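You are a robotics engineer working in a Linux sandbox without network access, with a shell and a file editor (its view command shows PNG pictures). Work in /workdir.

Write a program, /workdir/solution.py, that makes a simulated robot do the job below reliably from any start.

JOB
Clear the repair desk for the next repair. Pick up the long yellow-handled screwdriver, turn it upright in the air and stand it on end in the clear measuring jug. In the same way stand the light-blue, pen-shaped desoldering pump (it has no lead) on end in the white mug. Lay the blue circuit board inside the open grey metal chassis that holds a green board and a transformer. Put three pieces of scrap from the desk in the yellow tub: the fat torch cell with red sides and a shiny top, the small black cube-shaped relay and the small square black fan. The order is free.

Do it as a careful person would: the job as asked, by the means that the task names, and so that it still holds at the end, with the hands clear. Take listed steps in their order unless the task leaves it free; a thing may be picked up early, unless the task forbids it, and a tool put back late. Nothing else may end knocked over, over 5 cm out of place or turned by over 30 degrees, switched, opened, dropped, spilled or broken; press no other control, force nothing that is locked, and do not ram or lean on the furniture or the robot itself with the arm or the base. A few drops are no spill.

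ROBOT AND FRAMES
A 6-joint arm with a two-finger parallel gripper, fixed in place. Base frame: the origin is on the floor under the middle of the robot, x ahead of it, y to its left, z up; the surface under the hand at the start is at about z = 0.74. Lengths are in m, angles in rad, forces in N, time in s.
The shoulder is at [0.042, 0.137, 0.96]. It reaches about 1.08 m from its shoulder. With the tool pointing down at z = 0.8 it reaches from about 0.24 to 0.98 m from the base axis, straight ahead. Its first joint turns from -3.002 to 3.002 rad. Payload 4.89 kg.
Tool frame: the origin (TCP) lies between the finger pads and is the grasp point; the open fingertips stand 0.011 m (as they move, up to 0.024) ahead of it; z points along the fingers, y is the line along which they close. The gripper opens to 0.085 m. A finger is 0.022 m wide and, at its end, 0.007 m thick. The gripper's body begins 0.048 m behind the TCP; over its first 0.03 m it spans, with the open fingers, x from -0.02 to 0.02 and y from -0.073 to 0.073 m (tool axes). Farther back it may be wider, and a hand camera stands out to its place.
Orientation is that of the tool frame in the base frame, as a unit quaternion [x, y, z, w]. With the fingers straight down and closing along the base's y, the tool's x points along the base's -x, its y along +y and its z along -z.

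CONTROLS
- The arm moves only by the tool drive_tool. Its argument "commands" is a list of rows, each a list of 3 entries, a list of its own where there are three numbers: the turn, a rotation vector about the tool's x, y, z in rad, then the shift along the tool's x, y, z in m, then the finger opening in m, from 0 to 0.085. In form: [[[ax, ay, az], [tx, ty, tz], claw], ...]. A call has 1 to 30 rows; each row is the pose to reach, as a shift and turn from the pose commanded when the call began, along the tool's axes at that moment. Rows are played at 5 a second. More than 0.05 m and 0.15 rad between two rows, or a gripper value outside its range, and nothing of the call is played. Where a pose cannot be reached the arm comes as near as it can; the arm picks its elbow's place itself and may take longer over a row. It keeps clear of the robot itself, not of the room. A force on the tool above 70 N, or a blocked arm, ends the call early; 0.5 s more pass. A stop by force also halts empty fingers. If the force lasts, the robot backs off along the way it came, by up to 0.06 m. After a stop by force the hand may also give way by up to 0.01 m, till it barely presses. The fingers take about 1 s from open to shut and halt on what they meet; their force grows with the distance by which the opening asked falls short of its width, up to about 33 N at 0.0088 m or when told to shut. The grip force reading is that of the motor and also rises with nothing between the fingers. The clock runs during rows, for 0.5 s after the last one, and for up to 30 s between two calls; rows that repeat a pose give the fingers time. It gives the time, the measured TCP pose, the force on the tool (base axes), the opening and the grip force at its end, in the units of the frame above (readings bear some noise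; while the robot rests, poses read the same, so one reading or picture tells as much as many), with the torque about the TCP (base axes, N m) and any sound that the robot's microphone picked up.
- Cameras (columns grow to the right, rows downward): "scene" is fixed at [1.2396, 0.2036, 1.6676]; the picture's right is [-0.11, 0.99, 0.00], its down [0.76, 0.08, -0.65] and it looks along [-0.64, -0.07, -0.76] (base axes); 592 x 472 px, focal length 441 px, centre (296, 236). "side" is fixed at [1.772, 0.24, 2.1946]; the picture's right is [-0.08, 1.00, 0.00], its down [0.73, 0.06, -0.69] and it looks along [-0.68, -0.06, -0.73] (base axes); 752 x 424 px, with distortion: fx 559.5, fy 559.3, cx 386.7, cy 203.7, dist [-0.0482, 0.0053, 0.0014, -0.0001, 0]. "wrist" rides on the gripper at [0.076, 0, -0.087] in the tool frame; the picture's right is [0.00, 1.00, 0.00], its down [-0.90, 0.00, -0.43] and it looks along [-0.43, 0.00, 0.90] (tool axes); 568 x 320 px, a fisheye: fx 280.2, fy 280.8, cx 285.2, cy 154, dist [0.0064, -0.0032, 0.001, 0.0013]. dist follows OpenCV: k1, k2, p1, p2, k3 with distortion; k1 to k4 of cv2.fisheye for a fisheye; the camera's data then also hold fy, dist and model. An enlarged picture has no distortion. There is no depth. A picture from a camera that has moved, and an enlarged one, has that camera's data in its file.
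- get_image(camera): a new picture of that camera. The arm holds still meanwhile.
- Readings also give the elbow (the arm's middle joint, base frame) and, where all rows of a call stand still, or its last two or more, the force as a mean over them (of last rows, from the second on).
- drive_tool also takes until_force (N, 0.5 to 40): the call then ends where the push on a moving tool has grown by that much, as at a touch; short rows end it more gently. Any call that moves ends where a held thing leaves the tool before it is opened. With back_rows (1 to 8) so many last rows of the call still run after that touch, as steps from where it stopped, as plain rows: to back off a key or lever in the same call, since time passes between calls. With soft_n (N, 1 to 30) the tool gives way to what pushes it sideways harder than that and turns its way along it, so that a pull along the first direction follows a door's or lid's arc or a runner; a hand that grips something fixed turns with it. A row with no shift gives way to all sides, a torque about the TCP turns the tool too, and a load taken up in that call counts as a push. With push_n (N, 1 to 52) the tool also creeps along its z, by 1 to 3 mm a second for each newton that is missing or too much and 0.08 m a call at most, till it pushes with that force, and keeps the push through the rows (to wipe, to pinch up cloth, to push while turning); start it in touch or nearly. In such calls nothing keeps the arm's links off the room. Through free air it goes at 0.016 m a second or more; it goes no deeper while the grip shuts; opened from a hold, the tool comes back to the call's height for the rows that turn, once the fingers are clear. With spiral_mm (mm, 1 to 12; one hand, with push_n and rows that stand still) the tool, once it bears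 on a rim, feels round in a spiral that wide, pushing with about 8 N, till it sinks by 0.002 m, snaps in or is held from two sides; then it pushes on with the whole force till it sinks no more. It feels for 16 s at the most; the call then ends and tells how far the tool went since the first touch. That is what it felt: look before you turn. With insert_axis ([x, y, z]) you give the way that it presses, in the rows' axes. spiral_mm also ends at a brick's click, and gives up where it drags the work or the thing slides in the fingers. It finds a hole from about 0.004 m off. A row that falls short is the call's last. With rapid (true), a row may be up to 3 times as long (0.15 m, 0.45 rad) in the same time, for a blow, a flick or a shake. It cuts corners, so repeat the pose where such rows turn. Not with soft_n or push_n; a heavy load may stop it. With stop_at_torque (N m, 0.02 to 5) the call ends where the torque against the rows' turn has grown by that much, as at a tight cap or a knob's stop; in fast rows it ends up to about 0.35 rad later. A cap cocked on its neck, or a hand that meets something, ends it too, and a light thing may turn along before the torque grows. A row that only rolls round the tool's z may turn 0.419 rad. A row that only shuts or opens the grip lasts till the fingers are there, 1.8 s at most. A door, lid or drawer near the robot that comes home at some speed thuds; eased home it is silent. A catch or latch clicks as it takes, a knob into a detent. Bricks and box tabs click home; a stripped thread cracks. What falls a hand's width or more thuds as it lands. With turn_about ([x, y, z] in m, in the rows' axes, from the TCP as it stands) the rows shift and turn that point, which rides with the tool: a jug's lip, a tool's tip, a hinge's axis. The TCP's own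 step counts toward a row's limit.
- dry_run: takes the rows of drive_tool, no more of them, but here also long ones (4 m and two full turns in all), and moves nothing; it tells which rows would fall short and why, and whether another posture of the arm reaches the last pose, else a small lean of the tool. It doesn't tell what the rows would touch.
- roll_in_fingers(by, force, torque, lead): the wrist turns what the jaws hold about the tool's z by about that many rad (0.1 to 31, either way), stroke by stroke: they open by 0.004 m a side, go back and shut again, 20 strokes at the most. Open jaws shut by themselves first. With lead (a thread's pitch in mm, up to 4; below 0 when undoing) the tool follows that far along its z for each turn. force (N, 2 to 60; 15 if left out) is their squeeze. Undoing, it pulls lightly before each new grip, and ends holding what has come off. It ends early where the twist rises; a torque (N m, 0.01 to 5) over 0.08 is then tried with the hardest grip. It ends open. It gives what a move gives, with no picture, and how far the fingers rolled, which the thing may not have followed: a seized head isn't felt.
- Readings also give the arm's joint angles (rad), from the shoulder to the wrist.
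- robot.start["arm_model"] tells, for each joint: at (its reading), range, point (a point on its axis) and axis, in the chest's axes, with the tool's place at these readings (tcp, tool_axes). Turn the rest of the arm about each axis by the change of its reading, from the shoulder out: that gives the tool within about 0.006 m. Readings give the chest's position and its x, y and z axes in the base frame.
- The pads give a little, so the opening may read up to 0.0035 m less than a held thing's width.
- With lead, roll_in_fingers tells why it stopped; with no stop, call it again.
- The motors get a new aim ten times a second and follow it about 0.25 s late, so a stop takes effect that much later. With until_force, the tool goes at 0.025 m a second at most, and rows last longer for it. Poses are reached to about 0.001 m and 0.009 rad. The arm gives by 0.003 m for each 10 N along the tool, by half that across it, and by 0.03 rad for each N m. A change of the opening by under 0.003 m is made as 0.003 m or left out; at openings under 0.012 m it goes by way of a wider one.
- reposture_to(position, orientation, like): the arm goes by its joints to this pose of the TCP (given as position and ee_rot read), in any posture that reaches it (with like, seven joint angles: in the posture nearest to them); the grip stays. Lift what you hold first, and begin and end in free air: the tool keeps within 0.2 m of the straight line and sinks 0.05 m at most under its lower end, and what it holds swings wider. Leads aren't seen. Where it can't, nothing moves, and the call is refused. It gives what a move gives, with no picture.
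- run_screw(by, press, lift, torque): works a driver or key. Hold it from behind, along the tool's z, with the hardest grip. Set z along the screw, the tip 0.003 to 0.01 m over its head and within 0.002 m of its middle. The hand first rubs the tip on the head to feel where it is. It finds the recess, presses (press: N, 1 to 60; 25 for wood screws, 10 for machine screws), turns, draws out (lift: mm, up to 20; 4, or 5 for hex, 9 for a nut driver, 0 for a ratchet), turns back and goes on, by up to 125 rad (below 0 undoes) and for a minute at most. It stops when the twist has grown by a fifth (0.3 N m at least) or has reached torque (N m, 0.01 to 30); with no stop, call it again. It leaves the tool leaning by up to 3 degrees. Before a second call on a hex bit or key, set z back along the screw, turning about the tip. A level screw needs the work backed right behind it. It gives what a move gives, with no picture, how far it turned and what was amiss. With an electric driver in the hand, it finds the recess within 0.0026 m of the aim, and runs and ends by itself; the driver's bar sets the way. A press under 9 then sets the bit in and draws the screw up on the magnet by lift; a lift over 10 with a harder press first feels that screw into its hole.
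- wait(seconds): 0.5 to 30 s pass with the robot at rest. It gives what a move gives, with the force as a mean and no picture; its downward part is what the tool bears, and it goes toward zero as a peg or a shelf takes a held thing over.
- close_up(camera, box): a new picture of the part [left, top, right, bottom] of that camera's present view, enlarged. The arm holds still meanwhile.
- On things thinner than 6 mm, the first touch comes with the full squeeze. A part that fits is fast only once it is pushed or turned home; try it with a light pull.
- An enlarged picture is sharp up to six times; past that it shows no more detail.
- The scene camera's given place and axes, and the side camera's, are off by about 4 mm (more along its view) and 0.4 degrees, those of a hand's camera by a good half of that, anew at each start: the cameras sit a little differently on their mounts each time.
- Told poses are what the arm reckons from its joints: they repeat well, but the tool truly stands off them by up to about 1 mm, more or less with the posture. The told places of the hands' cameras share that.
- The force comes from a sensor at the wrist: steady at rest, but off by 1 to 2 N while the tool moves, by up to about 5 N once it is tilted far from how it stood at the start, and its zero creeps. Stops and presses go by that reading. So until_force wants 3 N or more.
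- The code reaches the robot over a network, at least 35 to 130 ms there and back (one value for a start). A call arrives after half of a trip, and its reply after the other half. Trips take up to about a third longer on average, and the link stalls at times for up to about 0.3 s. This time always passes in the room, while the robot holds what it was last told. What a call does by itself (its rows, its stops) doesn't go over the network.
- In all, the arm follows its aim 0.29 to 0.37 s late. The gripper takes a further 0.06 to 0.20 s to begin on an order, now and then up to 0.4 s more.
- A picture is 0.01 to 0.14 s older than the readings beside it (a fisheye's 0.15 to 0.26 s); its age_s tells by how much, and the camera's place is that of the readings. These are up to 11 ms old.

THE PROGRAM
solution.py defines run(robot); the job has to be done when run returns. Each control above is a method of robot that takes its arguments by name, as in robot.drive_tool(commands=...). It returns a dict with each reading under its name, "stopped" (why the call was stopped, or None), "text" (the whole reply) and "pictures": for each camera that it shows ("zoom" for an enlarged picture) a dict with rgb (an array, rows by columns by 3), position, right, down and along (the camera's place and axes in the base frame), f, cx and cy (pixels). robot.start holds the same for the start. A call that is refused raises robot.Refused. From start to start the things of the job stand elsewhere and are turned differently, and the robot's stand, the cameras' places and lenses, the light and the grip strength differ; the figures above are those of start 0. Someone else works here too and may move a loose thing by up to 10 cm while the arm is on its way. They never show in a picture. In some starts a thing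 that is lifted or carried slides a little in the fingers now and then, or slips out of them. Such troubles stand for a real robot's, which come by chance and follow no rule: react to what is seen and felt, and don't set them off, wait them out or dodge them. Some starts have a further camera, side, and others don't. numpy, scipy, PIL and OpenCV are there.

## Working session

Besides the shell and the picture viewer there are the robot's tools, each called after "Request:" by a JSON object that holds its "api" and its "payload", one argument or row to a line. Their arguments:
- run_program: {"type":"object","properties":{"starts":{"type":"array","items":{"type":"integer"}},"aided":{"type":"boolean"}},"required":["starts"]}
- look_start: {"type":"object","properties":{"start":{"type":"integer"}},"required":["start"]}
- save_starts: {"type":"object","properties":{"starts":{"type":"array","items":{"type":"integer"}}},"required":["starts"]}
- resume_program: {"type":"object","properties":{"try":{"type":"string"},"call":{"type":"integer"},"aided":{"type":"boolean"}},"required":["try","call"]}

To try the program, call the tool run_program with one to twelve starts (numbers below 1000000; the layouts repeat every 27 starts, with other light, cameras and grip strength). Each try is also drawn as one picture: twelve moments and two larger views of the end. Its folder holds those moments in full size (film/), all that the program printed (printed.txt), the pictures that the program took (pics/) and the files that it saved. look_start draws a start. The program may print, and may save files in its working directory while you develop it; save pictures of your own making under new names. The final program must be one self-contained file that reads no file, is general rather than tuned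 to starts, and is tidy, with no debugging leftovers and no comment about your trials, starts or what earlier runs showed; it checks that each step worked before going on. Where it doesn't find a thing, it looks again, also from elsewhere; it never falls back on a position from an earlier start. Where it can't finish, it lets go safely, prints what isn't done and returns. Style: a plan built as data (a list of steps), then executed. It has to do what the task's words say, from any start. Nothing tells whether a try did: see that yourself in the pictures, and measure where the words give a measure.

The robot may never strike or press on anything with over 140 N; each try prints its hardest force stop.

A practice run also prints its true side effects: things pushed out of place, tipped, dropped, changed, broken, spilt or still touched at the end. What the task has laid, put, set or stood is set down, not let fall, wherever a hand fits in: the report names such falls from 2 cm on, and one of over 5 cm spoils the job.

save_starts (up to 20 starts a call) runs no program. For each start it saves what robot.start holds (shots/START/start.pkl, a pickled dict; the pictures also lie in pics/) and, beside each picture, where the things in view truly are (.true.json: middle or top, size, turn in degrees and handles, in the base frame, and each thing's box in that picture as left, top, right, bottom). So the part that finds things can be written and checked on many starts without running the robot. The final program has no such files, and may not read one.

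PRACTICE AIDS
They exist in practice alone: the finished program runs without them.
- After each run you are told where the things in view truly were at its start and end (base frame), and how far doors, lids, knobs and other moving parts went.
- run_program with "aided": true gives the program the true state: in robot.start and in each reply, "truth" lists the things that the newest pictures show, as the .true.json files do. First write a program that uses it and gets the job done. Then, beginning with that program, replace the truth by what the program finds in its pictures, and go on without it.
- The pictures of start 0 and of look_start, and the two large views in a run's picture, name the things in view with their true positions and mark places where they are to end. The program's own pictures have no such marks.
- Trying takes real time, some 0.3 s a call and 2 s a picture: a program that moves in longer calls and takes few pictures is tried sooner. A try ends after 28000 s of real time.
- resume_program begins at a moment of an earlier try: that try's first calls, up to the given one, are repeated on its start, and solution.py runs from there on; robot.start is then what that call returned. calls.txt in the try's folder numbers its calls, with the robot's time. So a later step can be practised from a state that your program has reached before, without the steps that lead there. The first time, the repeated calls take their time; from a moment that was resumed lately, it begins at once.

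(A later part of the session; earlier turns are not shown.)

```bash
cd /workdir && cat src/i_poses.py src/i_zhand.py
```

```text
# ---------------------------------------------------------------- choosing poses

BACK_OFF = 0.07
WAY_BACK = at(0, 0, -BACK_OFF * np.array([0, 1, 0.5, 0.25, 0.75]))
LEAN = 0.09


def with_load(hand, shape, held, margin=0.001):
    """The spheres of the hand and of the thing that it holds."""
    points = placed(held, shape.skin)
    return np.concatenate([hand, np.c_[points, np.full(len(points), margin)]])


def awkwardness(joints):
    """A cost for postures close to a joint's end or to a stretched arm; infinite for those out of reach."""
    spare = np.minimum(joints - JOINT_LOW, JOINT_HIGH - joints)
    cost = ramp(spare, 0.3, 0).max(-1) ** 2 + ramp(np.abs(np.sin(joints[..., 4])), 0.55, 0.3) ** 2
    return np.nan_to_num(cost, nan=np.inf)


def tightness(gaps, wanted):
    return np.maximum(1 - gaps / wanted, 0) ** 2


def survey_postures(desk, count=12):
    """Postures high over the desk from which the hand's camera sees all of it several times."""
    points = desk.points[::4, ::4][desk.beyond[::4, ::4] < 0]
    outward = unit((points - SHOULDER) * (1, 1, 0))
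    points = np.concatenate([points, (points + 0.15 * outward + 0.12 * UP)[length(points - SHOULDER) > 0.75]])
    ring, heading = combinations(np.arange(4), np.radians(np.arange(-130, 131, 10) + RANDOM.uniform(-5, 5)))
    reach, tilt = np.array([0.43, 0.56, 0.66, 0.64])[ring], np.array([-0.42, -0.2, 0.0, 0.3])[ring]
    tools = pose(SHOULDER) @ turn('z', heading) @ at(reach, 0, HIGH - SHOULDER[2]) @ turn('y', np.pi - tilt)
    joints = joints_for(tools)
    free = Room().clearance(joints, hand_spheres(OPEN)) > 0.02
    local = placed(inverse(tools @ CAMERA), points)
    across, down = local[..., 0] / local[..., 2], local[..., 1] / local[..., 2]
    seen = (local[..., 2] > 0) & (np.abs(across) < 0.55) & (down > -0.55) & (down < 0.15)
    wanted, chosen = 1 / (1 + (length(points - points.mean(0)) / 0.5) ** 4), []
    while len(chosen) < count and free.any():
        chosen.append(np.argmax((seen @ wanted + 1) * free))
        wanted[seen[chosen[-1]]] *= 0.45
        free &= length(tools[:, :3, 3] - tools[chosen[-1], :3, 3]) > 0.11
    return joints[sorted(chosen, key=lambda k: heading[k])]


def look_postures(room, name, joints, hand, earlier):
    """Postures, the best first, that give the hand's camera a clear view of a thing, unlike the earlier views."""
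    shape, count = room.shapes[name], 2500
    middle, distance = placed(room.where[name], shape.middle), RANDOM.uniform(0.22, 0.42, count) + shape.radius
    slant, (heading, roll) = RANDOM.uniform(0.1, 0.9, count), RANDOM.uniform(-np.pi, np.pi, (2, count))
    cameras = (pose(middle) @ turn('z', heading) @ turn('y', np.pi - slant) @ at(0, 0, -distance) @ turn('z', roll)
               @ turn('x', RANDOM.uniform(-0.25, -0.12, count)) @ turn('y', RANDOM.normal(0, 0.12, count)))
    postures = joints_for(cameras @ inverse(CAMERA))
    own, aim = placed(inverse(CAMERA), hand[:, :3]), unit(placed(inverse(cameras), middle))
    beside = np.arccos(np.clip(aim @ unit(own).T, -1, 1)) - hand[:, 3] / length(own)
    cost = (0.7 * joint_span(postures, joints) + awkwardness(postures) + np.abs(slant - 0.35) + distance
            + 2 * tightness(beside[:, own[:, 2] > 0.05].min(1), 0.8 * shape.radius / distance) + np.abs(aim[:, 0]))
    for view in earlier:
        cost += 2 * ramp(length(unit(view.eye - middle) - unit(cameras[:, :3, 3] - middle)), 0.6, 0.1)
    best = np.argsort(cost)[:400]
    rays = middle + (cameras[best, None, :3, 3] - middle) * np.linspace(0.15, 1, 25)[:, None]
    hidden = tightness(room.distance(rays, without=(name, 'clutter', *room.contents(name))).min(1), 0.05)
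    gaps = room.clearance(postures[best], hand)
    order = np.argsort(cost[best] + 3 * hidden + 3 * tightness(gaps, 0.045))
    return postures[best[order[gaps[order] > 0.02]]]


@dataclass
class Grasp:
    """The tool's pose in the frame of the thing, and the opening with which it comes."""
    tool: np.ndarray
    width: float
    opening: float
    cost: float


def grasps(room, name, grips):
    """The ways in which the hand can take a thing by these grips, the best first."""
    frame, found = room.where[name], []
    for grip in grips:
        pitches = np.arange(-0.2, 1.11, 0.1) if grip.pitch else np.arange(-1, 1.01, 0.125)
        yaw, pitch, roll, flip = combinations(grip.yaws, pitches, (-0.14, -0.07, 0, 0.07, 0.14), (0, np.pi))
        tools = pose(grip.spot) @ turn('z', yaw) @ turn('x', roll) @ turn('y', np.pi - pitch) @ turn('z', flip)
        x, y, z = np.abs(tools[:, 2, :3].T)
        for play in (0.012, 0.006):
            opening = min(OPEN, grip.width + 2 * play)
            uneven = y * (opening + grip.width + 0.01) / 2
            lowest = np.maximum(0.003, grip.lowest - uneven)
            bite = (grip.spot[2] - lowest - 0.011 * x - (opening / 2 + 0.005) * y) / z
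            cost = (grip.cost + 0.8 * (pitch - grip.pitch) ** 2 + 6 * np.abs(roll) + 40 * (0.012 - play)
                    + 2 * ramp(uneven, 0.007, 0.011))
            poses, usable = tools @ at(0, 0, bite - fingertip(grip.width)), lowest + uneven < grip.lowest + 0.005
            for back in WAY_BACK:
                joints = joints_for(frame @ poses[usable] @ back)
                gaps = room.clearance(joints, hand_spheres(opening), (name, 'clutter'), True)
                loose = room.clearance(joints, hand_spheres(opening), room.where, True)
                cost[usable] += 0.3 * awkwardness(joints) + 0.6 * tightness(gaps, 0.022) + 0.45 * tightness(loose, 0.014)
                usable[usable] = gaps > 0.003
            found += [Grasp(poses[k], grip.width, opening, cost[k]) for k in np.flatnonzero(usable)]
    return sorted(found, key=lambda grasp: grasp.cost)


def trouble(room, name):
    """The cost of the best way to reach a thing, or to reach into a container."""
    if room.shapes[name].floor:
        above = room.where[name][:3, 3] + np.outer(np.arange(0.24, 0.45, 0.03), UP)
        return 4 * tightness(0.08 + room.distance(above, 0.08, (name, 'clutter')).min(), 0.14)
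    for grips, detour in ((room.shapes[name].grips, 0), (room.shapes[name].slides, 9)):
        if found := grasps(room, name, grips):
            return found[0].cost + detour
    return np.inf


def places_round(frame, distances, spins=(0.0,)):
    way, far, spin = combinations(round_angles(12), distances, spins)
    way = way + RANDOM.uniform(-0.2, 0.2, len(way))
    return at(far * np.cos(way), far * np.sin(way)) @ frame @ turn('z', spin)


def best_slide(room, name, targets, drawback, limit):
    """A grasp, the tool's motion and the target for the slide of least effort and drawback(target), below the limit."""
    shape, frame, best = room.shapes[name], room.where[name], None
    holds = grasps(room, name, shape.slides)[:30]
    if not holds:
        return None
    tools, pressing = np.array([hold.tool for hold in holds]), np.array([[hold.width == 0] for hold in holds])

    def tools_at(place, share):
        """Fingers that only press on the thing come more upright on the way."""
        return place @ tools @ twisted(0.45 * share * pressing * np.cross(tools[:, 2, :3], UP))

    moving, fingers = (name, *room.contents(name)), hand_spheres(0.045)
    for target in targets:
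        places = between(frame, target, 6)
        swept, ends = placed(places, shape.skin), tools_at(target, 1)
        if room.distance(swept, without=moving + FLAT).min() < 0.006 or room.desk.overhang(swept[-1]).max() > 0:
            continue
        gaps = np.min([room.clearance(joints_for(poses), fingers, (*moving, 'clutter'), True)
                       for poses in (*map(tools_at, places, np.arange(1, 6) / 6), *ends @ WAY_BACK[:, None])], 0)
        effort = (0.6 * ([hold.cost for hold in holds] + 3 * tightness(gaps, 0.022))
                  + 3 * apart(frame, target) + 0.5 * length(turn_vector(inverse(frame) @ target))
                  + 0.015 * (room.distance(swept, without=moving) < 0.008).sum())
        k = effort.argmin()
        if gaps[k] > 0.004 and effort[k] < limit and (cost := effort[k] + drawback(target)) < limit:
            best, limit = (holds[k], inverse(frame @ tools[k]) @ ends[k], target), cost
    return best


# ---------------------------------------------------------------- the kinds of step

@dataclass
class Placing:
    """The thing's poses in the frame of its container: over it, down in it, and leant on the rim if it is a rod."""
    over: np.ndarray
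    down: np.ndarray
    leant: np.ndarray
    further: float
    cost: float


@dataclass(frozen=True)
class Lay:
    """Lay a thing in an open box; the weights favour its lying level, firm on what is under it, and to one side."""
    thing: str
    into: str
    level: float = 1.0
    firm: float = 0.0
    aside: float = 0.0
    play = 0.004

    def __str__(self):
        return f'put the {self.thing} in the {self.into}'

    def placing(self, room, held, width, posture):
        """The lowest place in the box to which the hand can lower the thing and where it can open."""
        shape, box, frame = room.shapes[self.thing], room.shapes[self.into], room.where[self.into]
        fingers = hand_spheres(min(OPEN, width + 2 * self.play))
        hand = with_load(fingers, shape, held, -0.003)

        def judge(spots, _=None, raised=np.linspace(0, 0.1, 7)):
            corners = placed(spots, shape.corners)
            low, fall = corners[..., 2].min(1) - box.floor, placed(spots, shape.middle)[:, 2] - box.floor - shape.middle[2]
            unsupported = np.clip(room.distance((frame @ spots)[:, :3, 3], without=(self.thing,)), 0, fall)
            cost = (30 * fall + 40 * np.maximum(fall - 0.016, 0) + 300 * np.maximum(-low, 0)
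                    + 2 * self.level * (1 - spots[:, 2, 2]) + self.firm * unsupported
                    + self.aside * (np.minimum(corners[..., 0].max(1), -corners[..., 0].min(1)) / shape.half[0] - 1)
                    + 500 * np.maximum((np.abs(corners[..., :2]) - box.half[:2] + 0.005).max((1, 2)), 0))
            gaps = np.full(len(spots), FAR)
            for height in raised:
                some = gaps > -0.006
                joints = joints_for(frame @ at(0, 0, height) @ spots[some] @ inverse(held))
                gaps[some] = np.minimum(gaps[some], room.clearance(joints, hand, (self.thing,), True) - 0.02 * height)
                cost[some] += np.fmin(awkwardness(joints) + 0.5 * joint_span(joints, posture), 9) / len(raised)
            return -cost - 3 * tightness(gaps, 0.007) - 0.3 * tightness(gaps, 0.02)

        count = 4000
        level = turn('z', RANDOM.uniform(-np.pi, np.pi, count))
        lean = np.cross((level @ inverse(held))[:, :3, 2], -UP) * RANDOM.uniform(0, 1, (count, 1))
        turned = twisted(lean + RANDOM.normal(0, 0.08, (count, 3))) @ level
        corners = placed(turned, shape.corners)
        x, y = (RANDOM.uniform(0, 1, (count, 2)) * (2 * box.half[:2] - 0.012 - np.ptp(corners[..., :2], axis=1))
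                - box.half[:2] + 0.006 - corners[..., :2].min(1)).T
        spots = at(x, y, box.floor - corners[..., 2].min(1) + RANDOM.uniform(0, 0.2, count) ** 2) @ turned
        spots = spots[~np.isnan(joints_for(frame @ spots @ inverse(held))[:, 0])]
        spots = spots[room.distance(placed(frame @ spots, shape.skin), without=(self.thing,)).min(1) > 0.002][:600]
        if not len(spots):
            return None
        spot, mark = max((climb(judge, spot, [0.005] * 3 + [0.12] * 3, 0.08, 0.002, 24)
                          for spot in spots[np.argsort(-judge(spots, raised=(0, 0.055)))[:4]]), key=itemgetter(1))
        lower = joints_for(frame @ at(0, 0, -0.002 * np.arange(1, 8)) @ spot @ inverse(held))
        further = 0.002 * np.cumprod(room.clearance(lower, fingers, (self.thing,), True) > 0.002).sum()
        return Placing(at(0, 0, 0.1) @ spot, spot, None, further, -mark) if -mark < 8 else None

    def resting_poses(self, room):
        """Poses, in the frame of the box, in which the thing may have come to lie; most near its last known one."""
        shape, box, frame, count = room.shapes[self.thing], room.shapes[self.into], room.where[self.into], 5000
        last = inverse(frame) @ room.where[self.thing]
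        x, y, yaw = (RANDOM.normal(0, (0.03, 0.03, 1.5), (count, 3)) * RANDOM.uniform(0, 1, (count, 1)) ** 2).T
        tipped = twisted(RANDOM.normal(0, (1, 1, 0), (count, 3)) * RANDOM.choice((0, 0.3, 1.2), (count, 1)))
        poses = (at(last[0, 3] + x, last[1, 3] + y) @ tipped @ turn('z', np.arctan2(last[1, 0], last[0, 0]) + yaw)
                 @ pose(-shape.middle))
        corners = placed(poses, shape.corners)
        poses[:, 2, 3] += box.floor - corners[..., 2].min(1)
        poses = poses[np.all(np.abs(corners[..., :2]) < box.half[:2], (1, 2))]
        sunk = np.ones(len(poses), bool)
        while sunk.any():
            points = placed(frame @ poses[sunk], shape.skin)
            sunk[sunk] = room.distance(points, without=(self.thing, 'clutter')).min(1) < -0.004
            poses[sunk, 2, 3] += 0.01
        return poses

    def fulfilled(self, room, poses):
        """Whether the thing, at these poses in the frame of the box, lies down inside it."""
        middle, box = placed(poses, room.shapes[self.thing].middle), room.shapes[self.into]
        return np.all(np.abs(middle[..., :2]) < box.half[:2] - 0.008, -1) & (middle[..., 2] < 1.6 * box.half[2])


@dataclass(frozen=True)
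class Stand:
    """Stand a rod, tip down, in a vessel."""
    thing: str
    into: str
    play = 0.009

    def __str__(self):
        return f'stand the {self.thing} in the {self.into}'

    def leaning(self, room, spin, lean):
        """Frames at the rod's tip, with z along the rod, in which it stands on the floor and touches the rim."""
        vessel, rod = room.shapes[self.into], room.shapes[self.thing].parts[0]
        wall = vessel.parts[0]
        aside = np.sign(lean) * (wall.top[0] - wall.wall - rod.foot[0] / np.cos(lean))
        return turn('z', spin) @ at(aside - (wall.span[1] - vessel.floor) * np.tan(lean), 0, vessel.floor) @ turn('y', lean)

    def tip_down(self, room, roll=0.0):
        rod = room.shapes[self.thing]
        return turn('y', np.pi / 2) @ turn('x', roll) @ at(-rod.half[0], 0, -rod.middle[2])

    def placing(self, room, held, width, posture):
        """The best turn of the hand for lowering the rod in the middle of the vessel and leaning it on the rim."""
        vessel, fingers, closing = room.shapes[self.into], hand_spheres(width + 2 * self.play), inverse(held)[:3, 1]
        spin, lean = combinations(round_angles(48), (-LEAN, LEAN))
        tip_down = self.tip_down(room, -np.arctan2(closing[2], closing[1]))
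        down, leant = at(0, 0, vessel.floor) @ turn('z', spin) @ tip_down, self.leaning(room, spin, lean) @ tip_down
        over, cost, gaps = at(0, 0, 2 * vessel.half[2] + 0.03) @ down, 0.0, FAR
        way_down = at(0, 0, np.linspace(0, 2 * vessel.half[2] + 0.03, 10))[:, None] @ down @ inverse(held)
        for tools in (*way_down, *leant @ inverse(held) @ WAY_BACK[:, None]):
            joints = joints_for(room.where[self.into] @ tools)
            gaps = np.minimum(gaps, room.clearance(joints, fingers, (self.thing,)))
            far = room.clearance(joints, fingers, (self.thing, self.into))
            cost += np.fmin(awkwardness(joints) / 9 + joint_span(joints, posture) / 75, 9) + 0.1 * tightness(far, 0.045)
        cost += 2 * tightness(gaps, 0.01)
        k = np.argmin(cost)
        return Placing(over[k], down[k], leant[k], 0.012, cost[k]) if gaps[k] > -0.002 else None

    def resting_poses(self, room):
        """Poses, in the frame of the vessel, in which the rod may have come to lean."""
        return self.leaning(room, *combinations(round_angles(60), np.arange(0.05, 0.6, 0.05))) @ self.tip_down(room)

    def fulfilled(self, room, poses):
        """Whether the rod, at these poses in the frame of the vessel, stands inside it."""
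        tips = poses @ inverse(self.tip_down(room))
        return (length(tips[..., :3, 3]) < 1.3 * room.shapes[self.into].parts[0].top[0]) & (tips[..., 2, 2] > 0.75)


@dataclass(frozen=True)
class PushBack:
    """Return a container to its place, if it had to be slid aside."""
    thing: str

    def __str__(self):
        return f'push the {self.thing} back to its place'


# ---------------------------------------------------------------- driving the robot

class Hand:
    """The robot's controls, in terms of poses in the base frame; load names what it holds, and held tells how."""

    def __init__(self, robot, room):
        self.robot, self.room, self.reading = robot, room, robot.start
        self.aim, self.order, self.load, self.held = self.measured, OPEN, None, None
        outward = unit((self.aim[:3, 3] - SHOULDER)[:2])
        self.rest = pose((*SHOULDER[:2] + 0.48 * outward, HIGH), self.aim[:3, :3])

    @property
    def measured(self):
        return pose(self.reading['position'], Rotation.from_quat(self.reading['ee_rot']).as_matrix())

    @property
    def joints(self):
        return np.delete(self.reading['joint angles'], 2)

    @property
    def width(self):
        return float(np.clip(self.reading['grip_width'], 0, OPEN))

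    def spheres(self):
        fingers = hand_spheres(self.width)
        return with_load(fingers, self.room.shapes[self.load], self.held) if self.load else fingers

    def carried(self):
        return [(self.room.shapes[self.load], self.measured @ self.held)] if self.load else []

    def call(self, control, **arguments):
        try:
            return getattr(self.robot, control)(**arguments)
        except self.robot.Refused as refusal:
            raise Setback(f'the robot refused: {refusal}') from refusal

    def view(self, camera, box):
        reply = self.call('close_up', camera=camera, box=[int(value) for value in box])
        shot_taken(camera, self, reply)  # DEV
        return View(reply['pictures']['zoom'], body_spheres(self.joints, hand_spheres(self.width)))

    def drive(self, poses, **options):
        """Play the poses as rows; returns why the robot stopped early, or None."""
        for batch in np.array_split(np.asarray(poses), -(-len(poses) // 30)):
            change = inverse(self.aim) @ batch
            rows = [[vector.tolist(), shift.tolist(), self.order]
                    for vector, shift in zip(turn_vector(change), change[:, :3, 3])]
            self.reading = self.call('drive_tool', commands=rows, **options)
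            self.aim, why = batch[-1], self.reading['stopped']
            if why or length(self.aim[:3, 3] - self.measured[:3, 3]) > 0.012:
                self.aim, why = self.measured, why or 'the arm fell short'
                note('stop', self.reading['t'], why[:70], self.reading['contact_force'], self.aim[:3, 3], self.width)  # DEV
                if 'left the tool' in why:
                    self.reading = self.call('wait', seconds=1.0)
            if self.load and self.width < 0.008:
                self.lose_load()
            if why:
                return why
        return None

    def go(self, joints):
        """Go to a posture by a way that keeps clear of the room, slowing down at each bend."""
        route = None if np.isnan(joints[0]) else find_route(self.room, self.joints, joints, self.spheres(), bool(self.load))
        if route is None:
            raise Blocked('the arm has no clear way')
        poses = [self.aim]
        for start, end in zip(route, route[1:]):
            postures = np.linspace(start, end, 200)
            line, gaps = tool_pose(postures), self.room.clearance(postures[::4], self.spheres()).repeat(4)[1:]
            change = inverse(line[:-1]) @ line[1:]
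            rows = np.cumsum(np.maximum(length(change[:, :3, 3]) / 0.04, length(turn_vector(change)) / 0.12) + 1e-6)
            pace = np.clip(np.minimum(np.sqrt(0.5 * np.minimum(rows, rows[-1] - rows)), gaps / 0.03), 0.2, 1)
            clock = np.cumsum(np.diff(rows, prepend=0) / pace)
            shares = np.interp(np.linspace(0, clock[-1], int(clock[-1]) + 2)[1:], clock, np.linspace(0, 1, 200)[1:])
            poses += list(tool_pose(start + shares[:, None] * (end - start)))
        carry_log(self, poses)  # DEV
        why = self.drive(poses[1:] + poses[-1:])
        if why:
            reached = np.abs(np.array(poses) - self.aim).sum((1, 2)).argmin()
            self.glide(poses[max(0, reached - 2)])
            raise Setback(why)

    def glide(self, target, step=0.015, **options):
        """Go to the target in a straight line; past a fixture, slowly and ready to stop at a touch."""
        change, way = inverse(self.aim) @ target, joints_for(between(self.aim, target, 8))
        if self.room.clearance(way, self.spheres(), ('clutter', *LOOSE), True).min() < 0.015:
            options.setdefault('until_force', 12.0)
        steps = 1 + int(max(length(change[:3, 3]), length(turn_vector(change)) / 5) / step)
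        return self.drive([*between(self.aim, target, steps), target], **options)

    def feel_towards(self, target):
        """Go slowly to the target, or till something is touched; returns how far short of it the hand ended."""
        return length(target[:3, 3] - self.aim[:3, 3]) if self.glide(target, 0.005, until_force=4.0) else 0.0

    def grip(self, width):
        self.order = float(np.clip(width, 0, OPEN))
        self.drive([self.aim] * 2)

    def take(self, name):
        self.load, self.held = name, inverse(self.measured) @ self.room.where.pop(name)
        self.room.inside.pop(name, None)

    def let_go(self, play):
        self.room.where[self.load], self.load = self.measured @ self.held, None
        self.grip(self.width + 2 * play)

    def lose_load(self):
        name, frame, self.load = self.load, self.measured @ self.held, None
        self.room.where[name] = on_desk(*frame[:2, 3], np.arctan2(frame[1, 0], frame[0, 0]))
        self.room.upset.add(name)
        raise Setback(f'the {name} slipped out of the fingers')
```

```bash
cd /workdir && cat src/j_look.py src/k_work.py | head -c 29500
```

```text
# ---------------------------------------------------------------- looking

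SEEN = 0.33


class Scout:
    """Keeps the picture of the room up to date, moving the hand's camera to where it sees best."""

    def __init__(self, hand, room):
        self.hand, self.room = hand, room
        self.wrist_shift = self.scene_shift = np.eye(4)
        self.wrist_gain = self.scene_gain = 1.0
        self.overview = View(hand.robot.start['pictures']['scene'], body_spheres(hand.joints, hand.spheres()))
        balance([self.overview])

    def wrist_view(self):
        rows, columns = self.hand.robot.start['pictures']['wrist']['rgb'].shape[:2]
        view = self.hand.view('wrist', ((columns - rows) / 2, 0, (columns + rows) / 2, rows))
        view.frame, view.gain = view.frame @ self.wrist_shift, self.wrist_gain
        view.beside_robot[int(view.pixels([PALM], self.hand.measured)[0, 1]):] = 0
        return view

    def scene_views(self, points):
        """The fixed camera's view round these points, if it has one."""
        spots, size = self.overview.pixels(points), np.array(self.overview.free.shape[::-1])
        low, high = np.maximum(spots.min(0) - 25, 0), np.minimum(spots.max(0) + 25, size)
        if (high - low).min() < 40:
            return []
        view = self.hand.view('scene', (*low, *high))
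        view.frame, view.gain = self.scene_shift @ view.frame, self.scene_gain
        return [view]

    def sweep(self):
        """Views of the whole desk by the hand's camera and by the fixed one."""
        desk = self.room.desk or Desk([self.overview])
        postures, wrist = survey_postures(desk), []
        for joints in postures[::1 if self.hand.joints[0] < postures[:, 0].mean() else -1]:
            with suppress(Blocked):
                self.hand.go(joints)
                wrist.append(self.wrist_view())
        points = desk.points[desk.beyond < 0.1]
        spots = self.overview.pixels(points)
        quarter = (spots > np.median(spots, 0)) @ (1, 2)
        return wrist, [view for k in np.unique(quarter) for view in self.scene_views(points[quarter == k])]

    def survey(self):
        """Find everything: the things of the job, the tall fixtures and the clutter between them."""
        hand, room = self.hand, self.room
        hand.go(joints_for(hand.rest))
        room.where, self.wrist_shift, self.scene_shift = {}, np.eye(4), np.eye(4)
        wrist, scene = self.sweep()
        self.wrist_gain, self.scene_gain = balance(wrist), balance(scene)
        self.align_wrist(wrist)
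        room.desk = Desk(wrist + scene)
        self.locate(LOOSE[:5], wrist)
        self.align_scene(scene)
        self.locate_fixtures(wrist + scene)
        self.locate([name for name in LOOSE if name not in room.where], wrist + scene)
        room.at_first, room.clutter = dict(room.where), Clutter(wrist + scene, room.desk, room.solids())
        dump('survey', self)  # DEV

    def align_wrist(self, views):
        """Shift the hand's camera so that it sees the finger pads where they are."""
        def judge(frames, blur):
            return sum(view.agreement(PADS, view.frame @ inverse(CAMERA) @ frames, blur)[0] for view in views)

        for view in views:
            view.free = np.ones_like(view.free)
        if views:
            seen_at = climb(judge, np.eye(4), (0.004, 0.004, 0.004, 0, 0, 0), PADS.radius, 0.0003, 60)[0]
            self.wrist_shift = inverse(seen_at @ CAMERA) @ CAMERA
            note('wrist shift', self.wrist_shift[:3, 3] * 1000, judge(seen_at[None], 0.0003) / len(views))  # DEV
        for view in views:
            view.frame = view.frame @ self.wrist_shift

    def align_scene(self, views):
        """Shift the fixed camera so that it sees the things where the hand's camera found them."""
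        solids, middle = self.room.solids(), pose(self.room.desk.middle)

        def judge(frames, blur):
            return sum(score(shape, views, frames @ inverse(middle) @ frame, blur) for shape, frame in solids)

        if solids and views:
            self.scene_shift = middle @ inverse(climb(judge, middle, (0.008, 0.008, 0.002, 0, 0, 0.004), 0.6, 0.002)[0])
        for view in views:
            view.frame = self.scene_shift @ view.frame

    def locate(self, names, views):
        for name in names:
            for frame, _, _ in self.candidates(name, views)[:1]:
                self.room.where[name] = frame

    def locate_fixtures(self, views):
        """The cabinet stands along the back of the desk; the lamp's arm and the cleaner's nozzle point outward."""
        where, desk = self.room.where, self.room.desk
        for name, turns in (('lamp', 72), ('steam cleaner', 2)):
            for frame, _, _ in self.candidates(name, views)[:1]:
                frames = frame @ turn('z', round_angles(turns))
                where[name] = frames[np.argmax(frames[:, :3, 0] @ (frame[:3, 3] - desk.middle))]
        spots, yaw = desk.back()
        views = [view.without(self.room.solids()) for view in views]
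        where['cabinet'] = search(SHAPES['cabinet'], views, spots, 0.002, [yaw])[0][0]
        note('cabinet', where['cabinet'][:2, 3], score(SHAPES['cabinet'], views, where['cabinet'][None], 0.002, 0.9)[0], yaw)  # DEV

    def matches(self, name, views, ground, finest):
        """The frame, score and shape of each match, the best first; a thing that was upset may lie on its side or on others."""
        shapes = [SHAPES[name]] + (TOPPLED.get(name, []) if name in self.room.upset else [])
        found = [(frame, mark, shape) for shape in shapes
                 for frame, mark in search(shape, views, likely_spots(shape, views, ground), finest)]
        found.sort(key=itemgetter(1), reverse=True)
        for frame, _, shape in found[:3] if name in self.room.upset and len(views) > 1 else ():
            judge = partial(score, shape, views, least_sight=1.5)
            propped, mark = climb(judge, at(0, 0, 0.012) @ frame, (0.012, 0.012, 0.015, 0.3, 0.3, 0.2), shape.radius, finest, 80)
            found.append((propped, mark - 0.06, shape))
        found.sort(key=itemgetter(1), reverse=True)
        return [match for k, match in enumerate(found) if all(apart(match[0], better[0]) > 0.02 for better in found[:k])]

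    def candidates(self, name, views):
        """Where on the whole desk the thing may be, the likeliest match first."""
        others = [solid for solid in self.room.solids((name,)) if not (solid[0].floor and name in self.room.upset)]
        views = [view.without(others + self.hand.carried()) for view in views]
        found = self.matches(name, views, self.room.desk.ground(0.25 if name in FIXTURES else 0.04), 0.002)
        note('cand', name, [(f[:2, 3], m) for f, m, _ in found[:3]])  # DEV
        return [match for match in found if match[1] > 0.2]

    def look_at(self, name, earlier):
        for joints in look_postures(self.room, name, self.hand.joints, self.hand.spheres(), earlier)[:3]:
            with suppress(Blocked):
                self.hand.go(joints)
                return [self.wrist_view()]
        return []

    def unhidden(self, name, views):
        return [view.without(self.hand.carried() + self.room.in_front(name, view.eye)) for view in views]

    def look_near(self, name, radius):
        """Look for a thing round its last known place, from up to three sides; True once it is surely seen."""
        room, views = self.room, []
        for needed in SHAPES[name].sure - np.array([0, 0.07, 0.125]):
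            views += self.unhidden(name, self.look_at(name, views))
            found = self.matches(name, views, self.room.desk.ground(2.0, room.where[name][:3, 3], radius), 0.0012)
            note('near', name, len(views), [(f[:2, 3], m) for f, m, _ in found[:2]])  # DEV
            if found and found[0][1] > needed:
                frame, _, room.shapes[name] = found[0]
                far = apart(frame, room.where[name]) > 0.04
                room.move(name, pose(frame[:3, 3], room.where[name][:3, :3]) if name in VESSELS and not far else frame)
                return not far or self.look_near(name, 0.035)
        return False

    def inspect(self, name):
        """Find out exactly where a thing is, over the whole desk if need be."""
        room, last = self.room, self.room.where.get(name)
        if last is not None and self.look_near(name, 0.16):
            return
        if last is not None:
            room.move(name, last)
        found = self.candidates(name, sum(self.sweep(), []))[:3]
        for frame, _, _ in found:
            room.move(name, frame)
            if self.look_near(name, 0.07):
                return
        if found:
            room.move(name, found[0][0])
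        raise Missing(f'the {name} is not to be found')

    def track(self, name, views, allowed=0.009):
        """Correct a thing's place from the views that take it in; False if it has moved more than is allowed."""
        shape, frame = self.room.shapes[name], self.room.where[name]
        views = [view for view in self.unhidden(name, views) if view.agreement(shape, frame[None], 0.002)[2] > 0.3]
        spread = np.array([1, 1, 0, 0, 0, 10 * bool(shape.symmetry)])

        def judge(view, frames, blur):
            return score(shape, [view], frames, blur) - 3 * apart(frames, frame)

        for view in views:
            found, mark = max((climb(partial(judge, view), frame, doubt * spread, shape.radius, 0.001)
                               for doubt in (0.002, 0.004, 0.01)), key=itemgetter(1))
            note('track', name, [len(views)], (found - frame)[:2, 3] * 1000, mark)  # DEV
            if mark > SEEN and apart(found, frame) < allowed:
                if mark > SEEN + 0.07 and apart(view.frame, frame) < 0.6:
                    self.room.move(name, found)
                return True
        note('track', name, 'unseen' * (not views), [0], [0], 1)  # DEV
        return not views

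    def fit_load(self, views):
        """Correct how the held thing sits in the fingers; returns how far that moved any point of it."""
        hand = self.hand
        (shape, before), tool = hand.carried()[0], hand.measured

        def judge(tools, blur):
            unlikely = 10 * apart(tools, tool) + 0.3 * length(turn_vector(inverse(tool) @ tools))
            return score(shape, views, tools @ hand.held, blur) - unlikely

        found, mark = max((climb(judge, tool, doubt * np.array([0.003, 0.0002, 0.003, 0.01, 0.06, 0.01]),
                                 2 * shape.radius, 0.001, 60) for doubt in (1, 4)), key=itemgetter(1))
        note('load', hand.load, (inverse(tool) @ found)[:3, 3] * 1000, turn_vector(inverse(tool) @ found), mark, judge(tool[None], 0.001)[0], hand.width)  # DEV
        if mark > max(SEEN, judge(tool[None], 0.001)[0] + 0.08):
            hand.held = inverse(tool) @ found @ hand.held
        return length(placed(tool @ hand.held, shape.corners) - placed(before, shape.corners)).max()


# ---------------------------------------------------------------- doing the job

NEAR_HOME = 0.036


class Worker:
    """Carries out the steps of the plan, checking each move by sight and touch."""

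    def __init__(self, robot):
        self.room = Room()
        self.hand = Hand(robot, self.room)
        self.scout = Scout(self.hand, self.room)
        self.tried, self.taken_at = [], None

    def choose_grasp(self, step):
        """The best grasp with which the thing can also be set down in its place; None if there is none."""
        room, tried, best = self.room, [], (None, np.inf)
        frame = room.where[step.thing]

        def cost(grasp):
            tool = frame @ grasp.tool
            again = sum(np.abs(tool - other).max() < 0.2 and apart(tool, other) < 0.02 for other in self.tried)
            return grasp.cost + 0.6 * again + 0.15 * joint_span(self.hand.joints, joints_for(tool))

        choices = [(cost(grasp), grasp) for grasp in grasps(room, step.thing, room.shapes[step.thing].grips)]
        for effort, grasp in sorted(choices, key=itemgetter(0)):
            held = inverse(grasp.tool)
            kind = np.r_[held[:3, 2], 5 * held[:3, 3], 40 * grasp.width]
            if effort + 0.2 * len(tried) > best[1]:
                break
            if all(length(kind - other) > 0.22 for other in tried):
                tried.append(kind)
                placing = step.placing(room, held, grasp.width, joints_for(frame @ grasp.tool))
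                note('  grasp', held[:3, 2], grasp.opening, effort, placing and placing.cost)  # DEV
                if placing:
                    best = min(best, (grasp, effort + max(placing.cost - 1.8, 0)), key=itemgetter(1))
        return best[0]

    @contextmanager
    def holding(self, name, grasp):
        """Bring the fingers round a thing, watching that it stays where it is, and shut them; back off afterwards."""
        hand, target = self.hand, self.room.where[name] @ grasp.tool
        self.tried.append(target)
        hand.grip(grasp.opening)
        hand.go(joints_for(target @ at(0, 0, -BACK_OFF)))
        try:
            for back in (0.03, 0.0, None):
                if not self.scout.track(name, [self.scout.wrist_view()]):
                    raise Setback(f'the {name} has been moved')
                if back is not None and hand.feel_towards(self.room.where[name] @ grasp.tool @ at(0, 0, -back)) > 0.007:
                    raise Setback(f'the fingers met something on the way to the {name}')
            if grasp.width:
                hand.grip(0)
                note('shut', name, hand.width, hand.reading['contact_force'])  # DEV
                if abs(hand.width - grasp.width) > 0.005 + 0.14 * grasp.width:
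                    self.room.upset.add(name)
                    raise Setback(f'the fingers did not close on the {name}')
            yield
        finally:
            if not hand.load:
                hand.grip(grasp.opening)
            hand.glide(hand.aim @ at(0, 0, (target - hand.aim)[2, 3] / target[2, 2] - BACK_OFF), 0.01)

    def slide(self, name, targets, drawback, limit):
        """Slide a thing over the desk to the best of the targets; False if none is worth it."""
        hand, way = self.hand, best_slide(self.room, name, targets, drawback, limit)
        if way is None:
            return False
        grasp, motion, place = way
        note('SLIDE', name, limit, grasp.cost, (place - self.room.where[name])[:2, 3])  # DEV
        with self.holding(name, grasp):
            hand.glide(at(0, 0, 0.001 if grasp.width else -0.001) @ hand.aim)
            hand.glide(hand.aim @ motion, 0.005, until_force=12.0)
            note('slid', hand.reading['contact_force'])  # DEV
            self.room.move(name, place)
        self.scout.inspect(name)
        return True

    def make_room(self, step, grasp):
        """Slide the container, the thing or what stands beside it, if the hand lacks room; tells whether that was done."""
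        room = self.room
        taking, placing, effort = trouble(room, step.thing), trouble(room, step.into), grasp.cost if grasp else np.inf

        def drawback(moved, frame):
            return sum(trouble(room.supposing(moved, frame), name) for name in (step.thing, step.into))

        options = [(step.into, taking - 0.7)] * bool(placing > 2) + [(step.thing, effort - 0.7)] * bool(effort > 2)
        options += [(name, taking - 3.7) for name, frame in room.where.items()
                    if taking > 5 and room.shapes[name].floor and apart(frame, room.where[step.thing]) < 0.3]
        for moved, limit in options:
            ways = ((0.06, 0.09, 0.12, 0.15),) if room.shapes[moved].floor else ((0.045, 0.09), (0.0, -0.4, 0.4))
            if self.slide(moved, places_round(room.where[moved], *ways), partial(drawback, moved), limit + placing):
                return True
        return False

    def push_back(self, name):
        """Slide a thing back to where it first stood, if it is no longer there."""
        where, home = self.room.where, self.room.at_first.get(name)
        if home is not None and apart(where[name], home) > NEAR_HOME:
            self.scout.inspect(name)
            self.slide(name, [home, *places_round(home, (0.01, 0.02, 0.03))], lambda frame: 50 * apart(frame, home), np.inf)
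            if apart(where[name], home) > NEAR_HOME:
                raise Setback(f'the {name} does not slide back')

    def pick_up(self, step):
        name = step.thing
        self.scout.inspect(step.into)
        for slides_left in (2, 1, 0):
            self.scout.inspect(name)
            grasp = self.choose_grasp(step)
            if not (slides_left and self.make_room(step, grasp)):
                break
        if grasp is None:
            raise Setback(f'the hand has no room to take the {name}')
        with self.holding(name, grasp):
            self.taken_at = self.hand.aim
            self.hand.take(name)

    def bring_over(self, step):
        """Carry the thing over its place, seeing how it sits in the hand and whether the container is still there."""
        hand, room, scout, placing = self.hand, self.room, self.scout, None
        for _ in range(7):
            views = [scout.wrist_view()]
            if isinstance(step, Stand):
                solids = hand.carried() + [(room.shapes[step.into], room.where[step.into])] * bool(placing)
                views += scout.scene_views(np.concatenate([placed(frame, shape.corners) for shape, frame in solids]))
            slid = scout.fit_load(views)
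            if placing and not scout.track(step.into, views):
                scout.inspect(step.into)
            elif placing and slid < 0.005:
                return placing
            placing = step.placing(room, hand.held, hand.width, hand.joints)
            if placing is None:
                break
            note('placing', placing.cost, placing.down[:3, 3], placing.down[2, :3], placing.further, self.tool_for(step, placing.down)[2, :3])  # DEV
            hand.go(joints_for(self.tool_for(step, placing.over)))
        raise Setback(f'the hand cannot bring the {step.thing} into the {step.into}')

    def tool_for(self, step, spot, higher=0.0):
        """The tool's pose that puts the held thing at this spot of its container."""
        return at(0, 0, higher) @ self.room.where[step.into] @ spot @ inverse(self.hand.held)

    def lower(self, step, placing):
        """Lower the thing till it touches; returns how far above its planned place it is, or None if that went wrong."""
        hand = self.hand
        hand.glide(self.tool_for(step, placing.over))
        over = hand.aim
        short = hand.feel_towards(self.tool_for(step, placing.down, -placing.further)) - placing.further
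        note('down', short, hand.reading['contact_force'])  # DEV
        if short < 0.012 and self.scout.track(step.into, [self.scout.wrist_view()], 0.018):
            return short
        hand.glide(over)
        return None

    def set_down(self, step):
        hand = self.hand
        for _ in range(3):
            placing = self.bring_over(step)
            short = self.lower(step, placing)
            if short is not None:
                break
            self.scout.inspect(step.into)
        else:
            raise Setback(f'the {step.thing} does not go into the {step.into}')
        if placing.leant is None:
            hand.let_go(step.play)
            hand.glide(at(0, 0, 0.09) @ hand.aim, 0.01)
        else:
            hand.glide(self.tool_for(step, placing.leant, short + 0.001), 0.004)
            hand.let_go(step.play)
            hand.glide(hand.aim @ at(0, 0, -BACK_OFF), 0.01)

    def is_done(self, step):
        """Look, from up to three sides, whether the thing is in its container as the step asks."""
        room, scout = self.room, self.scout
        shape, box, frame = room.shapes[step.thing], room.shapes[step.into], room.where.get(step.into)
        if frame is None or step.thing not in room.where:
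            return False
        if np.any(np.abs((inverse(frame) @ room.where[step.thing])[:2, 3]) > box.half[:2] + 0.01):
            return False
        views, poses = [scout.wrist_view()], step.resting_poses(room)
        poses = frame @ poses[step.fulfilled(room, poses)]
        while len(poses):
            if box.parts[0].wall:
                views[-1].without([(box, frame)], [(box.rim, frame)])
            judge = partial(score, shape, views[-1:], least_sight=0.5)
            marks = judge(poses, 0.002) - apart(poses, room.where[step.thing])
            found, mark = max((climb(judge, start, [0.002] * 3 + [0.04] * 3, shape.radius, 0.0012)
                               for start in poses[np.argsort(-marks)[:4]]), key=itemgetter(1))
            note('done?', step.thing, mark, (inverse(frame) @ found)[:3, 3], found[2, :3])  # DEV
            if mark > SEEN + 0.04 and step.fulfilled(room, inverse(frame) @ found):
                room.where[step.thing], room.inside[step.thing] = found, step.into
                return True
            more = scout.look_at(step.thing, views) if len(views) < 3 else []
            if not more:
                break
            views += more
        return False

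    def put_back(self):
        """Set the held thing down where it was taken or, failing that, right below the hand."""
        hand = self.hand
        with suppress(Setback):
            hand.go(joints_for(self.taken_at @ at(0, 0, -BACK_OFF)))
            hand.feel_towards(self.taken_at)
        for shape, frame in hand.carried():
            with suppress(Setback):
                hand.feel_towards(at(0, 0, DESK - placed(frame, shape.corners)[:, 2].min()) @ hand.aim)
                hand.let_go(0.006)
                hand.glide(hand.aim @ at(0, 0, -BACK_OFF))

    def attempt(self, step):
        """Try a step once; returns what went wrong, or None."""
        try:
            if self.room.clutter is None:
                self.scout.survey()
                if len(self.room.where) < len(SHAPES):
                    self.scout.survey()
            if isinstance(step, PushBack):
                self.push_back(step.thing)
            elif step.thing not in self.room.inside and not self.is_done(step):
                self.pick_up(step)
                self.set_down(step)
                if not self.is_done(step):
                    raise Setback(f'the {step.thing} is not seen in the {step.into}')
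                note('DONE', step.thing, self.hand.reading['t'])  # DEV
        except Setback as setback:
            note('SETBACK', self.hand.reading['t'], setback)  # DEV
            if self.hand.load:
                self.put_back()
            return setback
        return None

    def withdraw(self):
        with suppress(Setback):
            self.hand.go(joints_for(self.hand.rest))


PLAN = [
    Lay('board', 'chassis', level=6.0, firm=36.0),
    Lay('fan', 'tub', aside=1.5),
    Lay('cell', 'tub', level=10.0),
    Lay('relay', 'tub'),
    PushBack('tub'),
    PushBack('jug'),
    PushBack('mug'),
    Stand('screwdriver', 'jug'),
    Stand('pump', 'mug'),
]


def run(robot):
    variant(robot)  # DEV
    worker, setbacks = Worker(robot), {}
    for tries in (4, 2, 2):
        for step in PLAN:
            for _ in range(tries):
                setbacks[step] = worker.attempt(step)
                if setbacks[step] is None or isinstance(setbacks[step], Missing):
                    break
    worker.withdraw()
    worker.scout.scene_views(worker.room.desk.points[worker.room.desk.beyond < 0])  # DEV
    for step, setback in setbacks.items():
        if setback:
            print(f'Not done: {step} ({setback}).')
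```

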